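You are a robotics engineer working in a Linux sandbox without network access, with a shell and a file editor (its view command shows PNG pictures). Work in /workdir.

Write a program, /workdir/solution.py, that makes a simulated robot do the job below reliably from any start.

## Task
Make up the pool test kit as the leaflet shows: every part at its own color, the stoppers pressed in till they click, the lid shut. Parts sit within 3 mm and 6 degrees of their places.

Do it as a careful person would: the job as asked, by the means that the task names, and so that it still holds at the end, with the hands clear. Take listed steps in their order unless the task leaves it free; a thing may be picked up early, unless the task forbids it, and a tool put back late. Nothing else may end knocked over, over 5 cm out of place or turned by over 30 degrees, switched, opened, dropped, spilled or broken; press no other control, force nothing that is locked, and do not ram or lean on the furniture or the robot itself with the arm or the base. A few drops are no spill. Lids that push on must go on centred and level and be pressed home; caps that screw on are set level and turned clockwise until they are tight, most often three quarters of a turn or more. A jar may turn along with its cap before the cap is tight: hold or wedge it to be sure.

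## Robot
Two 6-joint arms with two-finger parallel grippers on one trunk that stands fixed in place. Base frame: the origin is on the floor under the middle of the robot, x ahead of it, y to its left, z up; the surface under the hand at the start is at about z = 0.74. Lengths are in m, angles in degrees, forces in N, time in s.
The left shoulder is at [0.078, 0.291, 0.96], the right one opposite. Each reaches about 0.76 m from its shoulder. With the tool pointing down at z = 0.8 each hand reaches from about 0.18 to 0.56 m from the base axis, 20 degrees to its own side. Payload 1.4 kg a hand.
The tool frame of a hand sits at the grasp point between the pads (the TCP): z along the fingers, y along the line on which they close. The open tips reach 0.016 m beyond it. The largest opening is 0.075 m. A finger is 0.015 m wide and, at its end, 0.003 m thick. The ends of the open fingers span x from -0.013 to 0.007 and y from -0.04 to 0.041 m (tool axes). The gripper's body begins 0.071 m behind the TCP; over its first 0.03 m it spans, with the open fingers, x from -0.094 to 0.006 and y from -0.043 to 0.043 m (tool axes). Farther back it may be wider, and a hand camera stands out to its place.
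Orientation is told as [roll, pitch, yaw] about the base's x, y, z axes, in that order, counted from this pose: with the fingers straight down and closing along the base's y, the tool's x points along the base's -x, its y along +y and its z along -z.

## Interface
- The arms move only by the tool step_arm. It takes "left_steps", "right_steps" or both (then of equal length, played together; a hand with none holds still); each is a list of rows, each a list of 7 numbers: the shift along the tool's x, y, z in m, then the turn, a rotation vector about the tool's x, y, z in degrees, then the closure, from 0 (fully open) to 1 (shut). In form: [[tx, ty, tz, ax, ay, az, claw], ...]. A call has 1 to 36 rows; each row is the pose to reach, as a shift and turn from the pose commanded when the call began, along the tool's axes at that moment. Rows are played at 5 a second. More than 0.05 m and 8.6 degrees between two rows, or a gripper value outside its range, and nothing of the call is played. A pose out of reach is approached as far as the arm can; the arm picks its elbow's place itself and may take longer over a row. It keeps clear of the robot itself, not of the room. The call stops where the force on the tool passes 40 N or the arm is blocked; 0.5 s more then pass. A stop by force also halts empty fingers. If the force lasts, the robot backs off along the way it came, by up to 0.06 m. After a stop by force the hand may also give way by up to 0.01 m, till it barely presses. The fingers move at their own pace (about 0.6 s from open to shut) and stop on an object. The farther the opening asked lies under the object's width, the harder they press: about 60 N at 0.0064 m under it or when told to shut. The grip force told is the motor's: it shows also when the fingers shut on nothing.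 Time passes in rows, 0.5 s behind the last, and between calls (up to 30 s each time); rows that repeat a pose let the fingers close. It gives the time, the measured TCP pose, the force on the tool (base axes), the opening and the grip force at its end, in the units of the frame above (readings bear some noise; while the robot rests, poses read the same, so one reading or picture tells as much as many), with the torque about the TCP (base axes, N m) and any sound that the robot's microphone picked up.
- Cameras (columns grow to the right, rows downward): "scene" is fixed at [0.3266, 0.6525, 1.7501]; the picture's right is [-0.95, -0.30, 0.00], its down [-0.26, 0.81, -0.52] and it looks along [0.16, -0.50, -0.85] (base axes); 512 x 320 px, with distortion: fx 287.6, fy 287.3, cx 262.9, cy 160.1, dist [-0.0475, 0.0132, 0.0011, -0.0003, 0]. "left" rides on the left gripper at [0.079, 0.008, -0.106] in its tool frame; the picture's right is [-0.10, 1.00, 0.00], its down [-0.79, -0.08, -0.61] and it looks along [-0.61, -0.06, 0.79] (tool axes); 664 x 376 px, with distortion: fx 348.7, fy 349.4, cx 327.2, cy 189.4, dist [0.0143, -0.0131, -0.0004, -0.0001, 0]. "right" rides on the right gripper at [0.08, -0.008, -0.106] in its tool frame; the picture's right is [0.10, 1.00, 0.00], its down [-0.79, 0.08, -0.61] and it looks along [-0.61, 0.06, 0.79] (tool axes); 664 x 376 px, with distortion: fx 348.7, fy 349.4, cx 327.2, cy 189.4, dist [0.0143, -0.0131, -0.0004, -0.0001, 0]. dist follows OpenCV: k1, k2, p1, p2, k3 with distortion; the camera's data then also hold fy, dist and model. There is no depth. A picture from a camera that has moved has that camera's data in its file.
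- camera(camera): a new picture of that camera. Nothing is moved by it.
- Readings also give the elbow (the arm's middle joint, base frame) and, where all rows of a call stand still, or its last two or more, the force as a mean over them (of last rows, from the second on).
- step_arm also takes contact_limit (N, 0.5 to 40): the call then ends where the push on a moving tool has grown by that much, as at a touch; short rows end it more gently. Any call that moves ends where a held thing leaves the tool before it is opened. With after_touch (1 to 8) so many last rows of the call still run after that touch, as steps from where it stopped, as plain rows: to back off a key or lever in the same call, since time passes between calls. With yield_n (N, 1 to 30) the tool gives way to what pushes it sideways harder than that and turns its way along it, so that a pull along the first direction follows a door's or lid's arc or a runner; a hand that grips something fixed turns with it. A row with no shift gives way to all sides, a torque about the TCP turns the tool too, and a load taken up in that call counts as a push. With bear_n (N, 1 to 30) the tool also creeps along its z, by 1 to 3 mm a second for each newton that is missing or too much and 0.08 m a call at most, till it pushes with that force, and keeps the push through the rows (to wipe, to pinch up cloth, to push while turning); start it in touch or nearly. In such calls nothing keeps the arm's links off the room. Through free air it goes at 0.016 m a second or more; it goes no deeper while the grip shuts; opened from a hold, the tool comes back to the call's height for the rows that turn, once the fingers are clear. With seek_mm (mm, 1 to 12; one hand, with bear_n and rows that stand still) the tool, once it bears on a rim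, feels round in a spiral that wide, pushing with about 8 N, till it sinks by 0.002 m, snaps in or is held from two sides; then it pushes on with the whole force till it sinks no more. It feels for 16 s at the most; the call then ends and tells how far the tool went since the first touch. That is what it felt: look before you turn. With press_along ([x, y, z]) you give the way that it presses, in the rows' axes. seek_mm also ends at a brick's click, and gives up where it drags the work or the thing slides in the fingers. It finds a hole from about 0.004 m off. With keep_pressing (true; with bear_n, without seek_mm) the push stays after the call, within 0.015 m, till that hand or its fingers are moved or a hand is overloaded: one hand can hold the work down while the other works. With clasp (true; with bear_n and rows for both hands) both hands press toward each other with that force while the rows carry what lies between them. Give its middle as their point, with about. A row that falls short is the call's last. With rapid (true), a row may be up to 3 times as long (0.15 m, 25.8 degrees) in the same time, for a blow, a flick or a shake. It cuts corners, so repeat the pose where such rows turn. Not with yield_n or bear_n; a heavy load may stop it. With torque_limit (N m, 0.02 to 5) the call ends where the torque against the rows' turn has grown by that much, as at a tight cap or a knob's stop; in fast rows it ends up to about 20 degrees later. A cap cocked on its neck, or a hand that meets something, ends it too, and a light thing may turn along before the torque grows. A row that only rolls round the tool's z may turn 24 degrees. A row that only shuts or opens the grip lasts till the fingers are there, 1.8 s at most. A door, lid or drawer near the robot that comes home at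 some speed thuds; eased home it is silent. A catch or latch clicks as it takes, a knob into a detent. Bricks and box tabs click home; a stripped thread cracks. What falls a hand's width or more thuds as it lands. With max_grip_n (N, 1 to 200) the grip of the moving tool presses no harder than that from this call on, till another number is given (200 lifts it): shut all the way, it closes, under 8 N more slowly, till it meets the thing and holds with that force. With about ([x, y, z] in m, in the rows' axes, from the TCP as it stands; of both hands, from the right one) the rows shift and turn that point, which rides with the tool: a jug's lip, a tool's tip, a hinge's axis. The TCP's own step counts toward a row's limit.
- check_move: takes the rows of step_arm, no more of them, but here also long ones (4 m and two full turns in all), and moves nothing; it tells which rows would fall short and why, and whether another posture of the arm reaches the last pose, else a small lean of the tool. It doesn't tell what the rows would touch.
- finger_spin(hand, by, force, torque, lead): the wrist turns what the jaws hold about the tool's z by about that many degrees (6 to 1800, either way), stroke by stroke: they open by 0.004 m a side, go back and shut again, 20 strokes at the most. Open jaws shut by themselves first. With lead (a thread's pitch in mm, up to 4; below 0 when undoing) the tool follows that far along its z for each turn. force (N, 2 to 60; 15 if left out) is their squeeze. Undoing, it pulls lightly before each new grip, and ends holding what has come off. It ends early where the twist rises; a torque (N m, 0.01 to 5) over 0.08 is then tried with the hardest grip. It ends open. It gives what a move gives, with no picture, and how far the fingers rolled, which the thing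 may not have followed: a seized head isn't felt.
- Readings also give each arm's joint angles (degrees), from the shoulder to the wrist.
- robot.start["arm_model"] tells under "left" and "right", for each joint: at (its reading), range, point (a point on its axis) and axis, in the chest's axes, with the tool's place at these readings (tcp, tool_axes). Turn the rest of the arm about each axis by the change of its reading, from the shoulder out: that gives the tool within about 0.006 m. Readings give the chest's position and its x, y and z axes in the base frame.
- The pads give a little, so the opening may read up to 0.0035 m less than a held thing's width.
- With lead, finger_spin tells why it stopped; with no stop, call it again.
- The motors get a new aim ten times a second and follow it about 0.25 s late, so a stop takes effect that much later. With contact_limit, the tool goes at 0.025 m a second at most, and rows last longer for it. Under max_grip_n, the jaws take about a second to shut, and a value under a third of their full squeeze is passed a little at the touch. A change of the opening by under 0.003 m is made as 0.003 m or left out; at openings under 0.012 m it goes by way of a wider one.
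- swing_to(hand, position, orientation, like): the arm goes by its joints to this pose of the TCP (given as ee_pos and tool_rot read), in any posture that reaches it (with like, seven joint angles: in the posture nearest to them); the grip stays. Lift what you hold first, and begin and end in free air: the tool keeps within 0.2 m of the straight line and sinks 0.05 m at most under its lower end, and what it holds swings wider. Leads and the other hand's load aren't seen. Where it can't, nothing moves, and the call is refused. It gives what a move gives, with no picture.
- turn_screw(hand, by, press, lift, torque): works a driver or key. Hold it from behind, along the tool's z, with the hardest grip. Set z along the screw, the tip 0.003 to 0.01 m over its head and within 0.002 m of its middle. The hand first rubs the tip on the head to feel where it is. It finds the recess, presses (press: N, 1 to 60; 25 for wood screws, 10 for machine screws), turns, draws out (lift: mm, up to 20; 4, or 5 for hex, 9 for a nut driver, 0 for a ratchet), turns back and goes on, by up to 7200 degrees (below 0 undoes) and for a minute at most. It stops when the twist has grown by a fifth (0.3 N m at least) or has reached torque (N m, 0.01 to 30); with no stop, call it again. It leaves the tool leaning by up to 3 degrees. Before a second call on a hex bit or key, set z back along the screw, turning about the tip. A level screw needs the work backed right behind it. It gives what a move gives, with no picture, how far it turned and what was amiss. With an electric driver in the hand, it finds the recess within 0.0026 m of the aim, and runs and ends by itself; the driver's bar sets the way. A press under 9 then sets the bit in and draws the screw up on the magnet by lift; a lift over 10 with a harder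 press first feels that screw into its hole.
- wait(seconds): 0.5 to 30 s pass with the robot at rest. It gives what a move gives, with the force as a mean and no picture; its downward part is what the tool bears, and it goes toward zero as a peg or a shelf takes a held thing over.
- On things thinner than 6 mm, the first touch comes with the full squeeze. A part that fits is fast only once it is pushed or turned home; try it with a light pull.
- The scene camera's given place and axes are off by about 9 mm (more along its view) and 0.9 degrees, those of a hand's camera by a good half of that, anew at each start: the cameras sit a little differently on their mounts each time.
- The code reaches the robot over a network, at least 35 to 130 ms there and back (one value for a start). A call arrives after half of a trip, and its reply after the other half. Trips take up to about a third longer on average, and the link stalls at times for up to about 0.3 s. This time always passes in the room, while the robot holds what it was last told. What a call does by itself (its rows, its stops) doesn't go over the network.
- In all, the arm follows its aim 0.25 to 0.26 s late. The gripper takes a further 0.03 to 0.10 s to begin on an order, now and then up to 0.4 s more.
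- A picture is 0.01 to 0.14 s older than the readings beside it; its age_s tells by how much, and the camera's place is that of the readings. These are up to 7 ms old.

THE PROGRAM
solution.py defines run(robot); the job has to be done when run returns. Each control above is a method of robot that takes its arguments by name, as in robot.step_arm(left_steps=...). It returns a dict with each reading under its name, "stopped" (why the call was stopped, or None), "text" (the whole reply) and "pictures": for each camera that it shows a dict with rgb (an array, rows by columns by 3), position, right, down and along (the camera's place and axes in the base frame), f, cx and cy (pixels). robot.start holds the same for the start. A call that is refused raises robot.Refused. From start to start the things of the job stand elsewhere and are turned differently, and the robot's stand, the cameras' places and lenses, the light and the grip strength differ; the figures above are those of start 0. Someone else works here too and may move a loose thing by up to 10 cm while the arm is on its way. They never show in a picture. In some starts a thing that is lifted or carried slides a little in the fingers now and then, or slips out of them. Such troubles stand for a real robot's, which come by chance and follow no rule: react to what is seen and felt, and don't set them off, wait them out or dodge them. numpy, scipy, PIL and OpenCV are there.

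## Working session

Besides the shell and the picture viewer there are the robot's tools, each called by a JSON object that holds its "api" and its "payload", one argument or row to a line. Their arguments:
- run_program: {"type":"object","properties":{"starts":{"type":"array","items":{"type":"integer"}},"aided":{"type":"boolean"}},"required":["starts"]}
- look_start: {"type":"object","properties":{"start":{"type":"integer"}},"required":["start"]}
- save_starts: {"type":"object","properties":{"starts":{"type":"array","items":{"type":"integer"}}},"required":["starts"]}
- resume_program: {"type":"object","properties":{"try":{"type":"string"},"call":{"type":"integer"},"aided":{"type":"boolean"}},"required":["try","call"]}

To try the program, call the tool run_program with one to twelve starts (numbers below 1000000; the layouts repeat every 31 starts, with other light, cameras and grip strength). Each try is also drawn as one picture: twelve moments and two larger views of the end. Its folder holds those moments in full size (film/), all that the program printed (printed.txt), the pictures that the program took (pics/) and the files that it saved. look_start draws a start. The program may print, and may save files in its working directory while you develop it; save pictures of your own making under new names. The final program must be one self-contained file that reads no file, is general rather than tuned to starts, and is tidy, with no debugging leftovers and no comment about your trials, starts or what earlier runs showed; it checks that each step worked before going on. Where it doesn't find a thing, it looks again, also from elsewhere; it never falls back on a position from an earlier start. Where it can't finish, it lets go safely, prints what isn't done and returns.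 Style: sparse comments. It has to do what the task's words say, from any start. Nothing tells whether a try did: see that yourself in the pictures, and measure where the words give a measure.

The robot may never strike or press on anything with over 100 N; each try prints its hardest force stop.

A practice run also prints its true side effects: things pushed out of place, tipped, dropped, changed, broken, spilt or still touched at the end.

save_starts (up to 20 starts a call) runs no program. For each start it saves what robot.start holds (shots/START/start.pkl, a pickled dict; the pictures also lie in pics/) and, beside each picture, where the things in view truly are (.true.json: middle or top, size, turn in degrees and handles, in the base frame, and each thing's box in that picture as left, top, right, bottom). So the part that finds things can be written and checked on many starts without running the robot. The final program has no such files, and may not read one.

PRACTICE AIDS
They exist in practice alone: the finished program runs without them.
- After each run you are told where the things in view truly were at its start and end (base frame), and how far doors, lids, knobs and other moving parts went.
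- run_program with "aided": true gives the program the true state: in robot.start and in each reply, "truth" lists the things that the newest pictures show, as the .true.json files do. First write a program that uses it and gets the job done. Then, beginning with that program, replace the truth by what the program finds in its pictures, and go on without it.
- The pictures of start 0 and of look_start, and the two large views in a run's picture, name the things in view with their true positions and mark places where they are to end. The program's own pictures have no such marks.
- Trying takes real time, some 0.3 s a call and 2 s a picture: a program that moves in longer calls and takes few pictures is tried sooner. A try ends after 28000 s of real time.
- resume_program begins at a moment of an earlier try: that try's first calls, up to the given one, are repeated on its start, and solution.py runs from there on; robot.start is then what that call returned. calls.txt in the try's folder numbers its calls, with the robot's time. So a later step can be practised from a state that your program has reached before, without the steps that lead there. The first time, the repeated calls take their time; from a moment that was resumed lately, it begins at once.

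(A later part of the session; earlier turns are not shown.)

```bash
cd /workdir; cat src/h_plan.py src/i_job.py
```

```text
# ---------------------------------------------------------------- choosing grips

PAD = np.array([-0.002, 0.0, 0.006])
TILTS = np.arange(-50, 71, 5)
CARRY = THINGS_TOP + 0.005


class Grip:
    """A way to hold a part: the tool's pose in the part's frame."""

    def __init__(self, tool, width, cost=0.0):
        self.tool, self.width, self.cost = tool, width, cost


def grips_for(part, holds):
    grips = []
    for (yaw, point, width, cost), tilt in itertools.product(holds, TILTS):
        tool = pose(tool_axes(rad(yaw), rad(tilt)), point) @ shift(*-PAD)
        spheres = hand_spheres(width + 0.012)
        if clearance(apply(tool, spheres[:, :3]), spheres[:, 3], part.solids(np.eye(4))) > 0.002 * (width > 0) - 0.001:
            grips.append(Grip(tool, width, cost + max(0, 15 - tilt) / 15 + max(0, tilt - 30) / 20))
    return grips


def laden_ways(tools, bottom, depth):
    """Ways to leave with the part, as costs and world shifts: straight up, or also back."""
    rise = max(TABLE + CARRY - bottom, depth + 0.025, 0.04)
    free = max(depth + 0.01, 0.35 * rise)
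    ways = [(0.0, [(0, 0), (0, 0.25 * rise), (0, 0.6 * rise), (0, rise)]),
            (0.5, [(0, 0), (0, free), (0.015, 0.6 * free + 0.4 * rise), (0.04, rise)])]
    if not depth:
        ways += [(1.5, [(0, 0), (0.03, 0.007), (0.07, 0.012), (0.1, rise)])]
    back = np.cross(UP, tools[:, :3, 1])
    return [(cost, np.stack([b * back + u * UP for b, u in way], 1)) for cost, way in ways]


def empty_ways(tools):
    """Ways for the open hand to leave, ending where its camera sees the part well."""
    out, back = -tools[:, :3, 2], np.cross(UP, tools[:, :3, 1])
    spheres = hand_spheres(0.04)
    lowest = (apply(tools, spheres[:, :3])[..., 2] - spheres[:, 3]).min(1) + 0.085 * out[:, 2]
    rise = np.maximum(TABLE + CARRY - lowest, 0)[:, None]
    end = 0.085 * out + rise * (UP + 0.5 * back)
    return [(0.0, np.stack([0 * out, 0.025 * out, 0.055 * out, end], 1)),
            (0.5, np.stack([0 * out, 0 * out + 0.025 * UP, end * (0.3 + 0.6 * UP), end], 1))]


class Reach:
    """An arm's way to a grip: the tool's pose, the fingers' opening, and the shifts that lead away from it."""

    def __init__(self, cost=np.inf, tool=None, opening=0.0, empty=None, laden=None):
        self.cost, self.tool, self.opening, self.empty, self.laden = cost, tool, opening, empty, laden
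        self.drop, self.lid_lowered = 0.0, False


def cheapest(arm, tools, ways, gaps, solids, wanted):
    """For each tool pose the cost, the shifts and the opening of its best way out."""
    costs, chosen, openings = np.full(len(tools), np.inf), np.zeros((len(tools), 4, 3)), np.zeros(len(tools))
    for extra, shifts in ways:
        joints = arm.joints_for(pose(position=shifts) @ tools[:, None])
        effort = extra + 0.2 * strain(joints).max(1)
        for gap, penalty in gaps:
            keep = np.flatnonzero(effort + penalty < costs)
            if len(keep):
                room = room_for(arm, joints[keep], hand_spheres(round(gap, 3)), solids).min(1)
                cost = effort[keep] + penalty + np.where(room > 0.0005, 4 * np.maximum(0, 1 - room / wanted) ** 2, np.inf)
                better = keep[cost < costs[keep]]
                costs[keep] = np.minimum(cost, costs[keep])
                chosen[better], openings[better] = shifts[better], gap
    return costs, chosen, openings


def reaches(arm, part, frame, grips, solids, socket=(), depth=0.0, taking=True, skew=0.0):
    """The best Reach for each grip on the part at `frame`, where it is sunk `depth` deep in the `socket` solids.

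    With a skew the hand comes at an angle, and the shutting fingers turn the part on the table.
    """
    spins = np.array([standing(0, 0, a, 0) for a in (np.arange(0, 2 * np.pi, rad(10)) if part.round else [0])])
    owner = np.repeat(np.arange(len(grips)), len(spins))
    in_part = np.array([grip.tool for grip in grips])[owner]
    tools = frame @ np.tile(spins, (len(grips), 1, 1)) @ in_part
    tools[:, :3, :3] = turn(skew * UP) @ tools[:, :3, :3]
    widths = np.array([grip.width for grip in grips])[owner]
    joints = arm.joints_for(tools)
    costs = 0.6 * strain(joints) + 0.3 * abs(joints[:, 5])
    for failed in arm.shunned:
        apart = tools - failed
        costs += 1.5 * (np.linalg.norm(apart[:, :3, 3], axis=1) < 0.05) * (np.linalg.norm(apart[:, :3, :3], axis=(1, 2)) < 0.6)
    usable = np.flatnonzero(np.isfinite(costs) & (abs(tools[:, 2, 1]) < 0.25) & (tools[:, 2, 2] < -0.2))
    best, body = [Reach() for _ in grips], part.spheres()
    around = [*solids, *socket, table_solid()]
    wanted = 0.012 if taking else 0.006
    for width in set(widths[usable]):
        mine = usable[widths[usable] == width]
        mine = mine[room_for(arm, joints[mine], hand_spheres(round(width + 0.006, 3)), around) > 0.0005]
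        if not len(mine):
            continue
        gaps = [(width + 0.024, 0), (width + 0.012, 1)] if taking else [(width + 0.01, 0), (width + 0.006, 0.5)]
        coming, empty, openings = cheapest(arm, tools[mine], empty_ways(tools[mine]), [(0.074, 0)] if skew else gaps,
                                           around + part.solids(frame) * bool(skew), wanted)
        centres = apply(tools[mine] @ inv(in_part[mine]), body[:, :3])[:, None]
        ways = [(np.where(clearance(centres + shifts[:, int(not skew):, None], body[:, 3], solids).min(1) > 0.001,
                          cost, np.inf), shifts)
                for cost, shifts in laden_ways(tools[mine], (centres[..., 2] - body[:, 3]).min(), depth)]
        going, laden, _ = cheapest(arm, tools[mine], ways, [(width, 0)], around, wanted)
        for k, cost, *rest in zip(mine, costs[mine] + coming + going, openings, empty, laden):
            if cost < best[owner[k]].cost:
                best[owner[k]] = Reach(cost, tools[k], *rest)
    return best


def costs_of(options):
    return np.array([option.cost for option in options])


def better_of(first, second, extra, **marks):
    """Grip by grip the cheaper Reach, where those of `second` cost `extra` more and carry the marks."""
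    for reach in second:
        vars(reach).update(marks, cost=reach.cost + extra)
    return [min(pair, key=lambda reach: reach.cost) for pair in zip(first, second)]


def tab_tool(case, angle, tilt):
    """The tool's pose for pinching the lid's tab across its width, so that the tab can swivel in the fingers."""
    return pose(tool_axes(yaw_of(case), tilt), apply(lid_frame(case, angle), TAB_PINCH)) @ shift(z=-0.009)


def lid_path(arm, case, angles, solids):
    """Tool poses that lead the lid through as many of these angles as the arm can, and their cost."""
    tilts, totals, tools = rad(np.arange(10, 71, 5)), [], []
    for angle in angles:
        tools.append(tab_tool(case, angle, tilts))
        backs = (0, 0.02) if totals else (0, 0.03, 0.07)
        joints = arm.joints_for(np.array([tools[-1] @ shift(z=-back) for back in backs]))
        room = room_for(arm, np.nan_to_num(joints), hand_spheres(0.066), solids + lid_solids(case, angle)[:-1])
        cost = np.where(room > 0.002, strain(joints) + np.maximum(0, 1 - room / 0.012), np.inf).max(0)
        cost = cost + abs(tilts - rad(45))
        if totals:
            before = np.pad(totals[-1], 1, constant_values=np.inf)
            cost = cost + np.min([before[:-2] + 0.3, before[1:-1], before[2:] + 0.3], 0)
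        if not np.isfinite(cost.min()):
            break
        totals.append(cost)
    path, near = [], np.ones(len(tilts), bool)
    for total, choices in reversed(list(zip(totals, tools))):
        k = np.where(near, total, np.inf).argmin()
        path.insert(0, choices[k])
        near = abs(np.arange(len(tilts)) - k) <= 1
    return path, totals[-1].min() / len(totals) if totals else np.inf


# ---------------------------------------------------------------- finding the parts

SEARCH_ORDER = ('yellow', 'orange', 'red', 'purple', 'blue', 'green', 'pink', 'black', 'brown', 'rack', 'block',
                'tube', 'white', 'teal stopper', 'yellow stopper', 'red stopper')
SURE, LIKELY = 0.68, 0.5


class Scene(Bench):
    """Where the parts are."""

    def __init__(self, robot):
        super().__init__(robot)
        self.parts = make_parts()
        self.rack = Rack(self.parts)

    def things(self, *without):
        return [piece for part in (*self.parts.values(), self.rack)
                if part.pose is not None and not part.lost and part not in without for piece in part.solids(part.pose)]

    def base_of(self, part):
        return part.host.pose if part.host else self.case

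    def seat_of(self, part):
        return self.base_of(part) @ part.seat

    def set_case(self, frame):
        self.case = standing(*frame[:2, 3], yaw_of(frame))
        for part in self.parts.values():
            if part.placed:
                part.pose = self.seat_of(part)

    def note(self, thing, frame):
        thing.pose, thing.lost = frame, False
        if thing is self.rack:
            for part, place in self.rack.members.items():
                self.note(part, frame @ place)
        if frame[1, 3] > self.case[1, 3] - 0.12:
            self.free_depth = max(self.free_depth, apply(inv(self.case), frame[:3, 3])[0] + 0.055)

    def searcher(self, pictures, middle=None, radius=1.0):
        low, high = np.array([0.12, -0.66]), np.array([0.88, 0.66])
        if middle is not None:
            low, high = np.maximum(low, middle[:2] - radius), np.minimum(high, middle[:2] + radius)
        return Search(pictures, low, high, self.screens() + [case_box(self.case)])

    def opaque(self, *without):
        return self.screens() + [case_box(self.case)] + self.things(self.parts['block'], self.parts['tube'], *without)

    def candidates(self, search, thing, lying=False):
        own = [thing, *self.rack.members] if thing is self.rack else [thing]
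        taken, search.screens = self.things(*own) + [case_box(self.case)], self.opaque(*own)
        found = search.find(thing, taken)
        if lying and thing is not self.rack:
            found += [(share - 0.05, frame) for share, frame in search.find(thing, taken, True)]
        doubtful = [self.leaflet_space()]
        found = [(share + thing.faint - 0.1 * (clearance(frame[None, :3, 3], 0.01, doubtful) < 0), frame) for share, frame in found]
        return sorted(found, key=lambda result: -result[0])

    def look_around(self, middle, radius, most):
        grid = np.linspace(-radius, radius, 7)
        points = np.array([(middle[0] + x, middle[1] + y, TABLE + 0.035) for x in grid for y in grid])
        return self.survey(points[clearance(points[:, None], 0.0, [case_box(self.case)]) > 0], sharp=0.28, most=most)

    def pin_down(self, thing, found, lying=False):
        """Takes the best candidate if it is beyond doubt, or else the one that a closer look bears out."""
        debug(' candidates', thing.name, [f'{s:.2f} {f[0,3]:.3f},{f[1,3]:.3f} {lean_of(f):.0f}' for s, f in found[:3]])
        if found and found[0][0] > SURE and all(
                share < found[0][0] - 0.12 or np.linalg.norm(frame[:3, 3] - found[0][1][:3, 3]) < 0.03
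                for share, frame in found[1:]):
            self.note(thing, found[0][1])
            return
        closer = []
        for share, frame in found[:3]:
            if share > max(0.25, found[0][0] - 0.25) and not any(share > SURE for share, _ in closer):
                middle = apply(frame, thing.height / 2 * UP)
                pictures = self.look_around(middle, 0.02, 3)
                if pictures:
                    closer += self.candidates(self.searcher(pictures, middle, 0.11), thing, lying)[:1]
        debug(' closer', [f'{s:.2f} {f[0,3]:.3f},{f[1,3]:.3f} {lean_of(f):.0f}' for s, f in closer])
        share, frame = max(closer + found[:1], key=lambda result: result[0], default=(0, None))
        if share > LIKELY:
            self.note(thing, frame)

    def find_parts(self):
        self.survey(SURVEYED, self.pictures)
        search = self.searcher(self.pictures[:])
        things = [self.parts.get(name, self.rack) for name in SEARCH_ORDER]
        for thing in things:
            self.pin_down(thing, self.candidates(search, thing))
        for thing in things:
            if thing.lost:
                self.find_again(thing)

    def find_again(self, part):
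        """Looks near where the part was last, then ever farther."""
        thing = self.rack if part in self.rack.members else part
        thing.lost, thing.sunk, pictures = True, False, []
        for radius in (1.0, 1.0) if thing.pose is None else (0.12, 0.25, 1.0):
            if radius < 1:
                middle = apply(thing.pose, thing.height / 2 * UP)
                pictures += self.look_around(middle, radius, 6)
                search = self.searcher(pictures, middle, radius + 0.1)
            else:
                pictures += self.survey(SURVEYED)
                search = self.searcher(pictures)
            self.pin_down(thing, self.candidates(search, thing, True), True)
            if not thing.lost:
                part.sought = True
                return
        raise Stuck(f'the {thing.name} was not found')

    def free_spots(self, room, count):
        """Well spread places among the parts' first places that are clear and handy."""
        cells = np.array([(x, y, TABLE + 0.015) for x in np.arange(0.2, 0.6, 0.02) for y in np.arange(-0.5, 0.5, 0.02)])
        inside = [cv2.pointPolygonTest(self.work_area, (float(x), float(y)), True) > room - 0.035 for x, y, _ in cells]
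        reach = np.min([np.linalg.norm((cells - shoulder(arm.side))[:, :2], axis=1) for arm in self.arms], 0)
        shadow = solid(self.case, (-CASE_HALF[0], -CASE_HALF[1], 0), (0.5, CASE_HALF[1], RIM))
        clear = clearance(cells[:, None], room - 0.02, self.things() + [shadow]) > 0.02
        cells = cells[inside & clear & (reach > 0.2) & (reach < 0.46)]
        spots = list(cells[np.argsort(np.linalg.norm(cells - self.case[:3, 3], axis=1))[:1]])
        while 0 < len(spots) < min(count, len(cells)):
            spots.append(cells[np.argmax(np.min([np.linalg.norm(cells - spot, axis=1) for spot in spots], 0))])
        return [shift(x, y, TABLE) for x, y, _ in spots]

    def mark_work_area(self):
        corners = apply(self.case, np.array([(x, y, 0) for x in (-0.1, 0.1) for y in (-0.16, 0.16)]))
        places = [part.pose[:3, 3] for part in self.parts.values()]
        self.work_area = cv2.convexHull(np.float32(np.r_[corners, places][:, :2]))


# ---------------------------------------------------------------- planning

EASY, RELAY_COST, LID_COST = 6.0, 4.0, 5.0
LID_ANGLES = rad(np.arange(110, -1, -5))
LOWERED_STEPS = 18


class Planner(Scene):
    def surroundings(self, arm, part, lid=LID_OPEN, other_joints=None):
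        other = self.other(arm)
        return (self.things(part, part.host, self.rack) + ROBOT_SOLIDS + [self.leaflet_space()]
                + lid_solids(self.case, lid) + arm_solids(other, home(other) if other_joints is None else other_joints))

    def socket(self, part):
        return case_solids(self.case) + (part.host.solids(part.host.pose) if part.host else [])

    def table_reaches(self, arm, part, frame, grips, solids, skew=0.0):
        rack = self.rack.solids(self.rack.pose)
        if part.sunk:
            return reaches(arm, part, frame, grips, solids + rack, self.socket(part), part.depth)
        solids = solids + self.socket(part)
        if part in self.rack.members:
            return reaches(arm, part, frame, grips, solids, rack, self.rack.height)
        return reaches(arm, part, frame, grips, solids + rack, skew=skew)

    def pick_reaches(self, part, grips):
        """Each arm's Reach for each grip; where the open lid is in the way, the other arm holds it lowered."""
        def with_solids(arm, solids):
            found = self.table_reaches(arm, part, part.pose, grips, solids)
            for skew in part.skews if costs_of(found).min() > 2 and lean_of(part.pose) < 0.3 and not part.sunk else ():
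                found = better_of(found, self.table_reaches(arm, part, part.pose, grips, solids, rad(skew)),
                                  2 + abs(skew) / 12)
            return found

        found = [with_solids(arm, self.surroundings(arm, part)) for arm in self.arms]
        if min((costs_of(mine) + costs_of(grips)).min() for mine in found) > LID_COST:
            for k, arm in enumerate(self.arms):
                other = self.other(arm)
                path, _ = self.way_for_lid(other, LID_ANGLES[:LOWERED_STEPS])
                if len(path) > LOWERED_STEPS / 2:
                    solids = self.surroundings(arm, part, LID_ANGLES[len(path) - 1], other.joints_for(path[-1]))
                    found[k] = better_of(found[k], with_solids(arm, solids), LID_COST, lid_lowered=True)
        return found[0] + found[1]

    def seat_reaches(self, arm, part, grips, wanted):
        solids = self.surroundings(arm, part) + self.rack.solids(self.rack.pose)
        found = np.array([Reach() for _ in grips])
        for drop, cost in part.drops:
            chosen = np.flatnonzero(wanted & (costs_of(found) > cost))
            if len(chosen):
                raised = reaches(arm, part, shift(z=drop) @ self.seat_of(part), [grips[k] for k in chosen], solids,
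                                 self.socket(part), part.depth - drop, False)
                found[chosen] = better_of(found[chosen], raised, cost, drop=drop)
        return found

    def way_for_lid(self, arm, angles):
        other = self.other(arm)
        solids = self.things() + ROBOT_SOLIDS + wall_solids(self.case) + arm_solids(other, home(other)) + [table_solid()]
        return lid_path(arm, self.case, angles, solids)

    def first_hop(self, part, grips, entry):
        """Chooses among all arms and grips, which cost `entry` to get, and where to bring the part with it.

        Where no grip suits the seat, the part is first stood on the table and gripped anew.
        Gives the choice's index, the Reach for letting go, and whether that is at the seat.
        """
        def at_seat(wanted):
            return [reach for arm, mine in zip(self.arms, wanted.reshape(2, -1))
                    for reach in self.seat_reaches(arm, part, grips, mine)]

        own, least = np.tile(costs_of(grips), 2), entry.min()
        stations = [at_seat(entry + own < least + EASY)]
        onward = costs_of(stations[0])[None]
        for lying in (False, True):
            if (entry + own + onward).min() > least + (30 if lying else EASY):
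                if not lying:
                    stations = [at_seat(np.isfinite(own))]
                for spot in self.free_spots(max(part.half[0], lying * part.height / 2) + 0.035, 4 if lying else 7):
                    for stance in part.stances(30)[lying] if lying or part.stands else ():
                        stations.append([reach for arm in self.arms for reach in self.table_reaches(
                            arm, part, spot @ stance, grips, self.surroundings(arm, part))])
                costs = onward = np.array([costs_of(station) for station in stations])
                rest = np.r_[0, np.full(len(costs) - 1, np.inf)]
                for _ in range(4):
                    onward = costs + rest[:, None]
                    rest[1:] = RELAY_COST + (costs[1:] + own + onward.min(0)).min(1)
        totals = entry + own + onward
        station, choice = np.unravel_index(totals.argmin(), totals.shape)
        debug(' plan', totals.min(), 'entry', entry[choice], 'own', own[choice], 'station', station, len(stations))
        if not np.isfinite(totals.min()):
            raise Stuck(f'no grip brings the {part.name} to its place')
        return choice, stations[station][choice], station == 0
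```

```bash
cd /workdir; cat src/j_sight.py src/l_run.py dev/util.py dev/x7.py dev/short.py dev/none.py build.sh
```

```text
# ---------------------------------------------------------------- measuring at close range

# How well a part's pose in the tool is known: across the pads, along them, and along them once it may have slid.
PINNED, FRESH, LOOSE = sigmas((0, 0.7, 0), (0.6, 0, 0.8)), sigmas((1.5, 0, 1.5), (0, 1, 0)), sigmas((3, 0, 3), (0, 5, 0))
PICTURE_ERROR = covariance(sigmas(0.3, 0.15))


def unspun(part, frame, like):
    """A round part's turn about its axis means nothing, so it is kept as it was."""
    return frame @ standing(0, 0, -yaw_of(inv(like) @ frame) * part.round, 0)


class Gauge(Planner):
    """Measures parts on the table, in the fingers and in their seats.

    A hand's own camera hardly sees how a part swings between its fingers, so the other hand may watch from the side.
    """

    def __init__(self, robot):
        super().__init__(robot)
        self.carrier = self.watcher = self.held = self.gripped = None

    def sight(self, picture, part, prior, solids):
        """Fits a part that rests near `prior`."""
        lean = 2.3 if part in self.rack.members or part.sunk else 0.3
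        middle = shift(*apply(prior, part.height / 2 * UP * (lean_of(prior) > 0.5)))
        fit = fit_part(picture, part, prior, spread_at(sigmas((6, 6, 1.5), (lean, lean, 6)), inv(middle) @ prior), solids)
        draw('see', picture, [fit])
        debug(' seen', fit.share, fit.hits, six_of(inv(prior) @ fit.pose) * 1e3)
        return unspun(part, fit.pose, prior), fit

    def fit_slid(self, picture, part, tool, solids, hidden):
        """The best fit among the ways in which the part may have slid in the fingers of `tool`."""
        starts = [shift(*-slid * tool[2, :3]) @ pose(turn([0, swing, 0])) @ self.held
                  for slid in (0, 0.007, 0.014) for swing in rad([0, 12, -12, 25, -25])]
        fits = [fit_part(picture, part, tool @ held, spread_at(PINNED + LOOSE, held), solids, WIDE_AND_NARROW[:1], hidden)
                for held in starts]
        return max(fits, key=lambda fit: fit.hits * fit.share)

    def measure_held(self, picture, part):
        """Corrects the part's pose in the fingers; tells whether it may have slid."""
        held, doubt = self.gripped
        hidden, solids = np.zeros_like(picture.hand), self.socket(part)
        fit = fit_part(picture, part, picture.tool @ held, doubt + spread_at(PINNED, held) + PICTURE_ERROR, solids, hidden=hidden)
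        debug(' held', fit.share, fit.hits, fit.swell, six_of(inv(picture.tool @ held) @ fit.pose) * 1e3, true_of(part))
        self.held = unspun(part, inv(picture.tool) @ fit.pose, held) if fit.share > 0.25 else held
        draw('held', picture, [fit])
        if self.watcher or part.snug or fit.share > 0.55:
            return False
        other = self.fit_slid(picture, part, picture.tool, solids, hidden)
        return fit.hits < 10 or other.share > 1.3 * fit.share + 0.08

    def sight_case(self, picture, solids):
        """Notes where the rings put the case for this arm as it stands; tells whether they were found."""
        arm = picture.arm
        prior, doubt = arm.case_seen = arm.case_seen or (self.case, covariance(sigmas(4, 0.6)))
        rings = fit_case(picture, prior, doubt + play_covariance(picture, prior), solids, WIDE_AND_NARROW)
        debug(' case', arm.name, rings.share, rings.hits, six_of(inv(self.case) @ rings.pose) * 1e3)
        draw('case', picture, [rings])
        if rings.hits > 15 and rings.share > 0.55:
            arm.case_seen = rings.pose, rings.covariance
            change = six_of(inv(self.case) @ rings.pose)
            if rings.hits > 60 and (np.linalg.norm(change[:2]) > 0.005 or abs(change[5]) > rad(1.2)):
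                self.set_case(rings.pose)
        return rings.share > 0.4 or rings.tried < 40

    def sight_seat(self, picture, part, frame):
        """The part's seat as this picture shows it, while the part is at `frame`."""
        base = picture.arm.case_seen[0]
        if part.host:
            base = base @ part.host.seat
            host = fit_part(picture, part.host, base, sigmas((0.7, 0.7, 0.3), (0.25, 0.25, 0.4)),
                            part.solids(frame) + self.things(part, part.host) + case_solids(self.case))
            debug(' host', host.share, host.hits, six_of(inv(base) @ host.pose) * 1e3)
            draw('host', picture, [host])
            if host.share > 0.4:
                base = unspun(part.host, host.pose, base)
        return base @ part.seat

    def post_watcher(self, arm, part, tools):
        """Brings the other camera to where it sees across the fingers, which will take these poses."""
        other = self.other(arm)
        points = apply(self.seat_of(part), np.outer(part.depth + np.array([0.006, part.height / 2, part.height]), UP))
        swept = [piece for joints in arm.joints_for(np.array(tools)) for piece in arm_solids(arm, joints)]
        joints, cameras = self.views(other, points[1], 0.15, 0.36, 3000, swept)
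        rays = cameras[:, :3, 3] - points[1]
        shown = unhidden(cameras[:, None, :3, 3], points, self.opaque(part)).mean(1)
        merit = abs(unit(rays) @ tools[0][:3, 1]) * shown ** 2 * np.minimum(0.22 / np.linalg.norm(rays, axis=1), 1)
        for k in np.argsort(0.04 * travel(other.joints, joints) - merit)[:3]:
            try:
                other.claw = 1.0
                self.move(other, joints[k])
            except Trouble:
                continue
            debug(' watcher', merit[k], shown[k], rays[k])
            self.watcher = other
            return

    def watch(self, part, frame):
        """The watcher's picture, without what the other hand hides."""
        picture, arm = self.watcher.look(), self.other(self.watcher)
        picture.paint(picture.hand, hand_pieces(arm.gap), arm.tool(), 4)
        self.sight_case(picture, part.solids(frame) + self.things(part))
        return picture

    def measure_from_side(self, part):
        arm = self.carrier
        picture = self.watch(part, arm.tool() @ self.held)
        (own_case, own_doubt), (case, doubt) = arm.case_seen, self.watcher.case_seen
        tool = case @ inv(own_case) @ arm.tool()
        self.held = self.gripped[0]
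        prior, solids = tool @ self.held, self.opaque(part)
        loose, own_doubt = spread_at(LOOSE, self.held), spread_at(own_doubt, inv(case) @ prior)
        doubt = loose + spread_at(PINNED, self.held) + own_doubt + spread_at(doubt, inv(case) @ prior) + PICTURE_ERROR
        fit = fit_part(picture, part, prior, doubt, solids)
        if fit.share < 0.55:
            fit = max(fit, self.fit_slid(picture, part, tool, solids, None), key=lambda fit: fit.hits * fit.share)
        seen = six_of(inv(prior) @ unspun(part, fit.pose, prior))
        debug(' side', fit.share, fit.hits, fit.swell, seen * 1e3)
        draw('side', picture, [fit])
        if fit.share > 0.45 and fit.hits > 8:
            gain = inv(doubt + inv(fit.information))
            frame = arm.tool() @ self.held
            arm.case_seen = frame @ step(-own_doubt @ gain @ seen) @ inv(frame) @ own_case, arm.case_seen[1]
            self.gripped = self.held @ step(loose @ gain @ seen), loose - loose @ gain @ loose

    def seating(self, arm, part):
        """The part's pose in its seat's frame, or None if it is not seen there."""
        pictures = [self.watch(part, part.pose)] if self.watcher else []
        pictures.append(arm.look())
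        self.sight_case(pictures[-1], self.things())
        seats = [self.sight_seat(picture, part, part.pose) for picture in pictures]
        solids = self.opaque(part) + self.socket(part)

        def fit_from(offset):
            doubt, fits = covariance(sigmas((1.2, 1.2, 4), (3, 3, 3) if part.snug else 1)), []
            for picture, seat in zip(pictures, seats):
                fits.append(fit_part(picture, part, seat @ offset, doubt, solids))
                if fits[-1].share > 0.3:
                    offset, doubt = inv(seat) @ fits[-1].pose, fits[-1].covariance + 2 * PICTURE_ERROR
            return (sum(fit.hits for fit in fits) + 3) / (sum(fit.tried for fit in fits) + 5), offset, fits

        share, offset, fits = fit_from(np.eye(4))
        if share < 0.55:
            lean, rise = (0.4, 0.004) if part.clicks else (0.1, 0.0)
            starts = [shift(z=z) for z in (0.007, 0.014, part.depth)] + [
                step([0, 0, rise, lean * np.cos(a), lean * np.sin(a), 0]) for a in rad(np.arange(0, 360, 60)) if part.snug]
            best = max(map(fit_from, starts), key=lambda result: result[0])
            if best[0] > share + 0.15:
                share, offset, fits = best
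        for picture, fit in zip(pictures, fits):
            draw('done' + picture.arm.name, picture, [fit])
        debug(' done', share, [(fit.hits, fit.tried) for fit in fits], six_of(offset) * 1e3, true_of(part))
        return unspun(part, offset, np.eye(4)) if share > 0.3 else None


def run(robot):
    robot = Spy(robot)
    job = Job(robot)
    try:
        job.first_look()
        job.calibrate()
        job.find_parts()
        job.mark_work_area()
        for part in job.parts.values():
            SPY.mark(job)
            if part.name not in SKIP:
                job.install(part)
        job.shut_lid()
    except (Stuck, Trouble) as problem:
        print(f'Stopped: {problem}.')
    finally:
        finish(robot, job)


import pickle, time, sys, types, traceback, os
np.set_printoptions(precision=2, suppress=True, linewidth=190)
SPY=None
def debug(*a):
    t=' '.join(str(np.round(x,3) if isinstance(x,(float,np.floating)) else x) for x in a)
    if SPY: open('debug.txt','a').write(f'[{SPY.n} {time.process_time():.0f}s] {t}\n')
    else: sys.stdout.write(t+'\n')
def print(*a,_p=print,**k):
    _p(*a,**k)
    if SPY: debug('!!',*a)
def extras(r): return {k:v for k,v in r.items() if not k.startswith(('left_','right_','chest')) and 'allow' not in k and k not in('text','pictures','truth','time_s') and v is not None}
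def draw(tag,p,fits):
    if SPY is None: return
    im=cv2.resize(np.ascontiguousarray(p.rgb[...,::-1]),None,fx=2,fy=2,interpolation=cv2.INTER_CUBIC)
    for f in fits:
        if f is None: continue
        for u,m in zip(p.project(apply(f.pose,f.edges[:,0])),f.miss): cv2.circle(im,tuple((2*u+.5).round().astype(int)),1,(0,255,0) if abs(m)<.9 else (255,0,255),-1)
    cv2.imwrite(f'd{SPY.n:04d}_{tag}.jpg',im[::-1,::-1],[cv2.IMWRITE_JPEG_QUALITY,80])
class Spy:
    def __init__(s,robot,n=0):
        global SPY; SPY=s
        s.r=robot; s.start=robot.start; s.Refused=robot.Refused; s.log=[]; s.last=robot.start; s.n=n; s.truth={}; s.marks={}; s.moves=[]
    def __getattr__(s,k):
        def call(**kw):
            s.n+=1; r=getattr(s.r,k)(**kw)
            for t in r.get('truth') or []: s.truth[t['name']]=t
            if k=='camera':
                d=dict(r['pictures'][kw['camera']]); d['rgb']=cv2.imencode('.png',np.asarray(d['rgb']))[1]
                s.log.append(dict(h=kw['camera'],n=s.n,r={a:b for a,b in s.last.items() if a not in('pictures','text')},pic=d,truth=r.get('truth')))
            elif 'left_ee_pos' in r: s.last=r; s.moves.append((s.n,k,kw,{a:b for a,b in r.items() if a not in('pictures','text','truth')}))
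            return r
        return call
    def mark(s,j):
        s.marks[s.n]=pickle.dumps(state_of(j))
    def save(s,**kw):
        pickle.dump(dict(log=s.log,start=dict(s.start),truth=s.truth,marks=s.marks,moves=s.moves,**kw),open('log.pkl','wb'))
def plain(o): return {k:v for k,v in vars(o).items() if isinstance(v,(np.ndarray,float,int,bool,type(None)))}
PART_STATE=('pose','placed','lost','sought','sunk')
def state_of(j):
    return dict(job=plain(j),arms=[plain(a) for a in j.arms],parts={p.name:{k:getattr(p,k) for k in PART_STATE} for p in(*j.parts.values(),j.rack)},members=[p.name for p in j.rack.members])
def restore(j,st):
    vars(j).update(st['job'])
    for a,d in zip(j.arms,st['arms']): vars(a).update(d)
    for p in(*j.parts.values(),j.rack): vars(p).update(st['parts'][p.name])
    j.rack.members={p:v for p,v in j.rack.members.items() if p.name in st['members']}
def resumed(robot,run,n):
    L=pickle.load(open(f'/workdir/runs/{run}/log.pkl','rb'))
    spy=Spy(robot,n);j=Job(types.SimpleNamespace(start=L['start']))
    if n in L.get('marks',{}): restore(j,pickle.loads(L['marks'][n]))
    else:
        for a,e in zip(j.arms,L['errors']): a.base,a.sag,a.zeros,a.lens=e[:4];a.claw=1
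        j.case=L['case']
        for e in L['log']:
            a=j.arms[e['h']=='right'];a.read(e['r']);d=dict(e['pic']);d['rgb']=cv2.imdecode(d['rgb'],1);j.pictures.append(Picture(d,a))
        j.balance_colours();j.find_parts()
    for a in j.arms:
        a.robot=spy;a.read(robot.start)
        b=Arm(types.SimpleNamespace(start=L['start']),a.name)
        for m,k,kw,r in L['moves']:
            rows=kw.get(a.name+'_steps')
            if m<=n and rows: b.read(r);b.aim=b.reading() if r['stopped'] else b.aim@step(np.r_[rows[-1][:3],rad(rows[-1][3:6])])
        a.aim=b.aim
    spy.start=L['start'];spy.mark(j)
    return spy,j
def finish(spy,j): spy.mark(j);spy.save(case=j.case,errors=[(a.base,a.sag,a.zeros,a.lens) for a in j.arms])
VERBOSE=False
def true_of(part):
    for t in [t for e in SPY.log[:-3:-1] for t in e['truth'] or []]:
        n=t['name'].replace(' reagent bottle','').replace('large ','').replace(' color slide',' slide').replace('twin comparator ','').replace('sample ','')
        if n==part.name: return f"true {t['centre']} tilt {t.get('tilt')} z {t.get('foot_top_z')}"
    return ''
RUN,MARK=open('/workdir/dev/which.txt').read().split()
def run(robot):
    spy,j=resumed(robot,RUN,int(MARK));part=j.parts['stirrer']
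    count=[0]
    def let_go(part,reach):
        arm=j.carrier;kind=['plain','soft','high','slow'][count[0]%4];count[0]+=1
        if kind=='high': arm.glide([shift(z=.002)@arm.tool()],.001)
        else: arm.ease()
        part.pose, part.lost = arm.tool() @ j.held, False
        j.carrier, arm.load, arm.weight = None, np.zeros((0, 4)), 0.0
        arm.way_out = shifted(arm.tool(), reach.empty)
        if kind=='soft': arm.set_gap(0,max_grip_n=2);debug('soft',arm.gap,arm.grip)
        if kind=='slow': arm.set_gap(.0165);debug('slow',arm.gap,arm.grip)
        arm.set_gap(reach.opening);arm.look();debug('REL',kind,arm.gap,true_of(part))
        j.back_off(arm)
    def check(arm,part):
        arm.look();debug('    AFTER',true_of(part))
        if count[0]>=16: raise Stuck('end')
    j.let_go=let_go;j.check_seated=check;part.snug=False
    try:
        for _ in range(16):
            j.fetch(part);j.deliver(part,False)
    except (Stuck,Trouble) as e: print(e)
    finally: finish(spy,j)
SKIP=('yellow','black','orange','red','blue','green','pink')
SKIP=()
#!/bin/bash
cd /workdir; cat src/*.py ${1:+dev/util.py} $@ > solution.py; python3 -c "import solution" 
```

View /workdir/v/m.png

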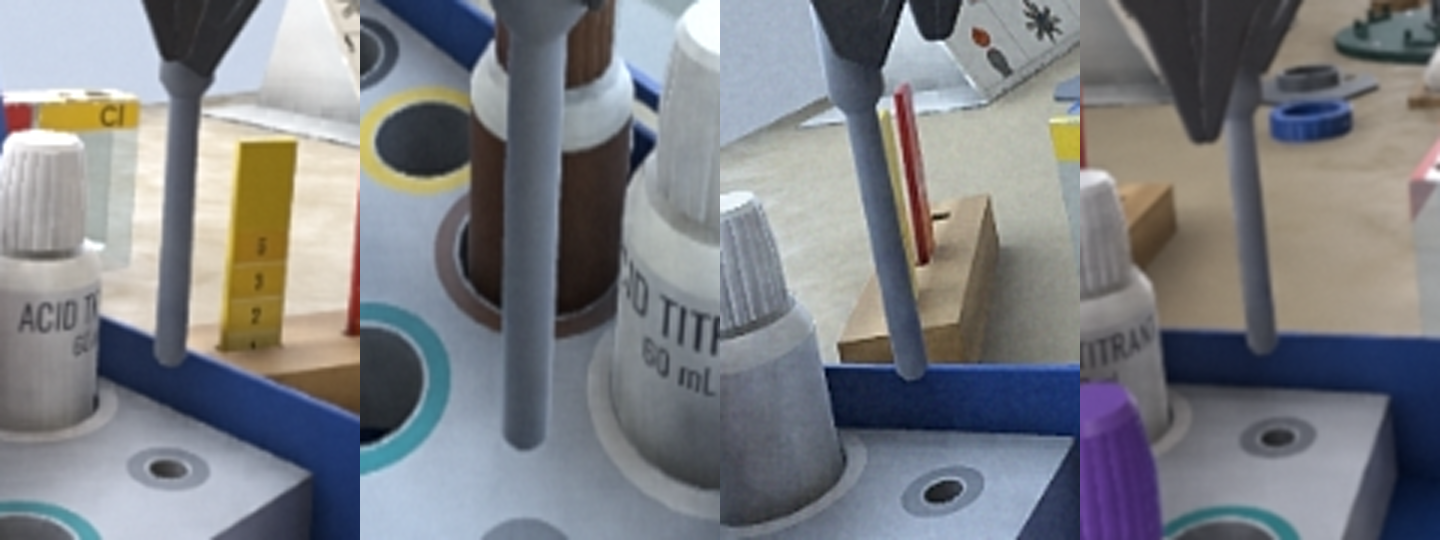

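```bash
cd /workdir; ls runs | tail -12; grep -E "REL|AFTER|dab|down| rel " runs/025_*/debug.txt | head -90
```

```text
020_start7
021_start0
021_start7
022_start0
022_start4
022_start5
022_start7
023_start0
023_start4
023_start5
024_start0
025_start0
[96 5s]  rel [-1.1  -0.36 44.69 -3.31 12.63 -1.83]
[99 5s]  rel [ 2.55  0.67 31.77 -2.11 -6.99  1.12]
[100 5s]  dab (0, 0) [ 0.96  1.89 -7.81] [-0.1 -0.1  0.4]
[101 5s]  down [-1.43 -0.54  0.43] [0.  0.4 4.2]
[105 5s] REL plain 0.024 true [0.491, 0.01, 0.79] tilt 0 z [0.744, 0.836]
[108 5s]     AFTER true [0.491, 0.01, 0.79] tilt 0 z [0.744, 0.836]
[122 7s]  rel [ 0.62 -0.8  46.29  4.64 11.09  1.02]
[125 8s]  rel [-0.45 -0.46 29.78 -0.17  0.56  0.12]
[126 8s]  dab (0, 0) [ 6.1   4.89 -0.18] [2.1 0.7 4. ]
[127 8s]  dab (0, 0) [-0.23 -1.75 -9.54] [-0.3  1.1  0.2]
[128 8s]  down [-0.45 -1.24 -0.87] [0.1 0.1 4.8]
[133 8s] REL soft 0.024 true [0.487, 0.01, 0.79] tilt 5 z [0.744, 0.837]
[136 8s]     AFTER true [0.487, 0.01, 0.79] tilt 5 z [0.744, 0.837]
[150 11s]  rel [ 1.62  2.55 44.33  7.94 -6.26  0.35]
[153 11s]  rel [-2.53  0.62 31.06 -2.6  11.57  0.76]
[154 11s]  dab (0, 0) [ 0.15  0.24 -7.14] [-0.7  0.1  0.8]
[155 11s]  down [-1.79 -0.22  0.57] [-2.9 -0.9  2.3]
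[159 11s] REL high 0.024 true [0.488, 0.007, 0.79] tilt 4 z [0.743, 0.837]
[162 11s]     AFTER true [0.488, 0.007, 0.79] tilt 4 z [0.743, 0.837]
[177 14s]  rel [ 2.02  1.5  46.26  8.67 -0.43  0.86]
[180 14s]  rel [  2.73  -0.28  31.02  -0.91 -13.94  -2.66]
[181 14s]  dab (0, 0) [ 4.72  2.53 -0.69] [1.7 2.  3.5]
[182 14s]  dab (0, 0) [ 3.5   2.13 -0.94] [1.7 0.8 4.1]
[183 14s]  dab (-1.7, 0) [-0.98 -0.14 -7.54] [1.6 0.8 1.4]
[184 14s]  down [-0.23  1.14  0.08] [-2.5 -0.8  3.8]
[189 14s] REL slow 0.024 true [0.491, 0.01, 0.79] tilt 0 z [0.744, 0.836]
[192 14s]     AFTER true [0.491, 0.01, 0.79] tilt 0 z [0.744, 0.836]
[206 16s]  rel [-0.91  0.69 47.24  4.77 11.29 -3.48]
[209 17s]  rel [-1.21 -0.27 29.21 -2.97  5.73  1.73]
[210 17s]  dab (0, 0) [ 4.5   4.15 -0.51] [1.2 0.6 3.6]
[211 17s]  dab (0, 0) [ 0.23 -1.37 -9.6 ] [-0.9 -0.9  1.5]
[212 17s]  down [-0.82 -0.95  0.04] [1.6 1.6 8.6]
[216 17s] REL plain 0.024 true [0.491, 0.01, 0.79] tilt 0 z [0.744, 0.836]
[219 17s]     AFTER true [0.491, 0.01, 0.79] tilt 0 z [0.744, 0.836]
[233 19s]  rel [  3.34   0.34  46.44   4.98 -20.26  -1.47]
[236 20s]  rel [-2.33  0.46 31.25 -8.16 10.14 -1.31]
[237 20s]  dab (0, 0) [-0.17 -1.05 -9.7 ] [0.9 0.3 0.1]
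[238 20s]  down [ 0.28 -0.62 -0.22] [2.4 0.4 5.3]
[243 20s] REL soft 0.024 true [0.488, 0.006, 0.79] tilt 6 z [0.743, 0.837]
[246 20s]     AFTER true [0.488, 0.006, 0.79] tilt 6 z [0.743, 0.837]
[261 22s]  rel [ 1.64  1.68 45.02 11.68 -4.22  1.3 ]
[264 23s]  rel [-0.99  1.05 29.01 -3.5   5.3   0.44]
[265 23s]  dab (0, 0) [-0.59 -0.46 -0.21] [5.8 3.8 4.9]
[266 23s]  dab (0, 0) [ 1.05  1.94 -0.92] [1.9 0.9 5.7]
[267 23s]  dab (-1.7, 0) [-0.41 -0.9  -0.66] [-0.8 -0.5  3.5]
[268 23s]  dab (1.7, 0) [ -3.79  -3.35 -11.09] [-2.2 -1.8  0.1]
[269 23s]  down [ 1.22  2.56 -0.63] [-1.9 -1.5  5.1]
[273 23s] REL high 0.024 true [0.488, 0.007, 0.79] tilt 4 z [0.743, 0.837]
[276 23s]     AFTER true [0.488, 0.007, 0.79] tilt 4 z [0.743, 0.837]
[290 25s]  rel [ 1.72 -0.04 48.15  1.93 -3.63 -0.02]
[293 26s]  rel [ 1.03 -0.28 31.83  2.08 -4.2   0.  ]
[294 26s]  dab (0, 0) [ 1.11  1.78 -1.38] [2.9 1.7 5.5]
[295 26s]  dab (0, 0) [ -1.6   -2.42 -10.38] [0.2 0.  0. ]
[296 26s]  down [ 1.98 -0.17  0.04] [3.1 1.8 7. ]
[301 26s] REL slow 0.024 true [0.487, 0.006, 0.79] tilt 8 z [0.743, 0.837]
[304 26s]     AFTER true [0.487, 0.006, 0.79] tilt 8 z [0.743, 0.837]
[321 28s]  rel [ 0.85 -0.51 46.68  4.97  9.11  0.44]
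[324 29s]  rel [ 2.16  1.21 32.04 -0.02 -7.23  2.84]
[325 29s]  dab (0, 0) [ 1.24 -0.92 -9.83] [5.9 3.1 0.4]
[326 29s]  down [-0.33 -2.27  0.14] [5.5 3.8 3.1]
[330 29s] REL plain 0.024 true [0.487, 0.007, 0.79] tilt 7 z [0.743, 0.837]
[333 29s]     AFTER true [0.487, 0.007, 0.79] tilt 7 z [0.743, 0.837]
[347 32s]  rel [ 1.11  0.06 46.96  1.66 -3.24 -3.48]
[350 32s]  rel [ 1.23 -0.07 32.07 -0.23  0.39  0.4 ]
[351 32s]  dab (0, 0) [ -0.74  -0.48 -10.71] [0.8 0.8 0.7]
[352 32s]  down [-0.15 -0.55 -0.04] [1.7 0.3 4.8]
[357 32s] REL soft 0.024 true [0.487, 0.007, 0.79] tilt 7 z [0.743, 0.837]
[360 32s]     AFTER true [0.487, 0.007, 0.79] tilt 7 z [0.743, 0.837]
[374 35s]  rel [ 3.15 -0.37 44.08  4.38 -5.77  0.23]
[377 35s]  rel [-0.52  0.45 30.44  0.89  1.3   1.1 ]
[378 35s]  dab (0, 0) [-0.13 -0.27 -3.92] [-1.3 -0.5  2.2]
[379 35s]  dab (0, 0) [ 2.27  1.86 -0.64] [0.6 0.8 4.5]
[380 35s]  dab (-1.7, 0) [ 0.64 -1.39 -8.16] [-0.4  0.  -1.9]
[381 35s]  down [ 1.76  0.52 -0.17] [-0.5 -0.8  5.2]
[385 35s] REL high 0.024 true [0.487, 0.006, 0.79] tilt 8 z [0.743, 0.837]
[388 35s]     AFTER true [0.487, 0.006, 0.79] tilt 8 z [0.743, 0.837]
[402 38s]  rel [  1.56   0.28  45.15   3.69 -10.09   3.67]
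[405 38s]  rel [-0.74  0.81 31.4  -1.14  1.65 -2.23]
[406 38s]  dab (0, 0) [  1.41   0.58 -10.74] [0.  1.  1.4]
[407 38s]  down [-2.34 -1.3  -0.15] [0.8 0.  5. ]
[412 38s] REL slow 0.024 true [0.487, 0.006, 0.79] tilt 8 z [0.743, 0.837]
[415 38s]     AFTER true [0.487, 0.006, 0.79] tilt 8 z [0.743, 0.837]
[429 41s]  rel [ 0.63 -0.11 47.5   2.13 -3.03  1.73]
[432 41s]  rel [-0.43  0.45 31.85  4.43  5.18  2.81]
[433 41s]  dab (0, 0) [  1.14  -0.53 -11.04] [-1.3  0.4  2.2]
[434 41s]  down [-0.87 -1.6  -1.32] [0.6 0.6 4. ]
[438 41s] REL plain 0.024 true [0.487, 0.006, 0.79] tilt 8 z [0.743, 0.837]
[441 41s]     AFTER true [0.487, 0.006, 0.79] tilt 8 z [0.743, 0.837]
[455 44s]  rel [ 2.08 -0.32 44.64 10.91 -9.95 -2.27]
[458 44s]  rel [-0.85 -1.77 32.46 -4.   11.09 -4.97]
```

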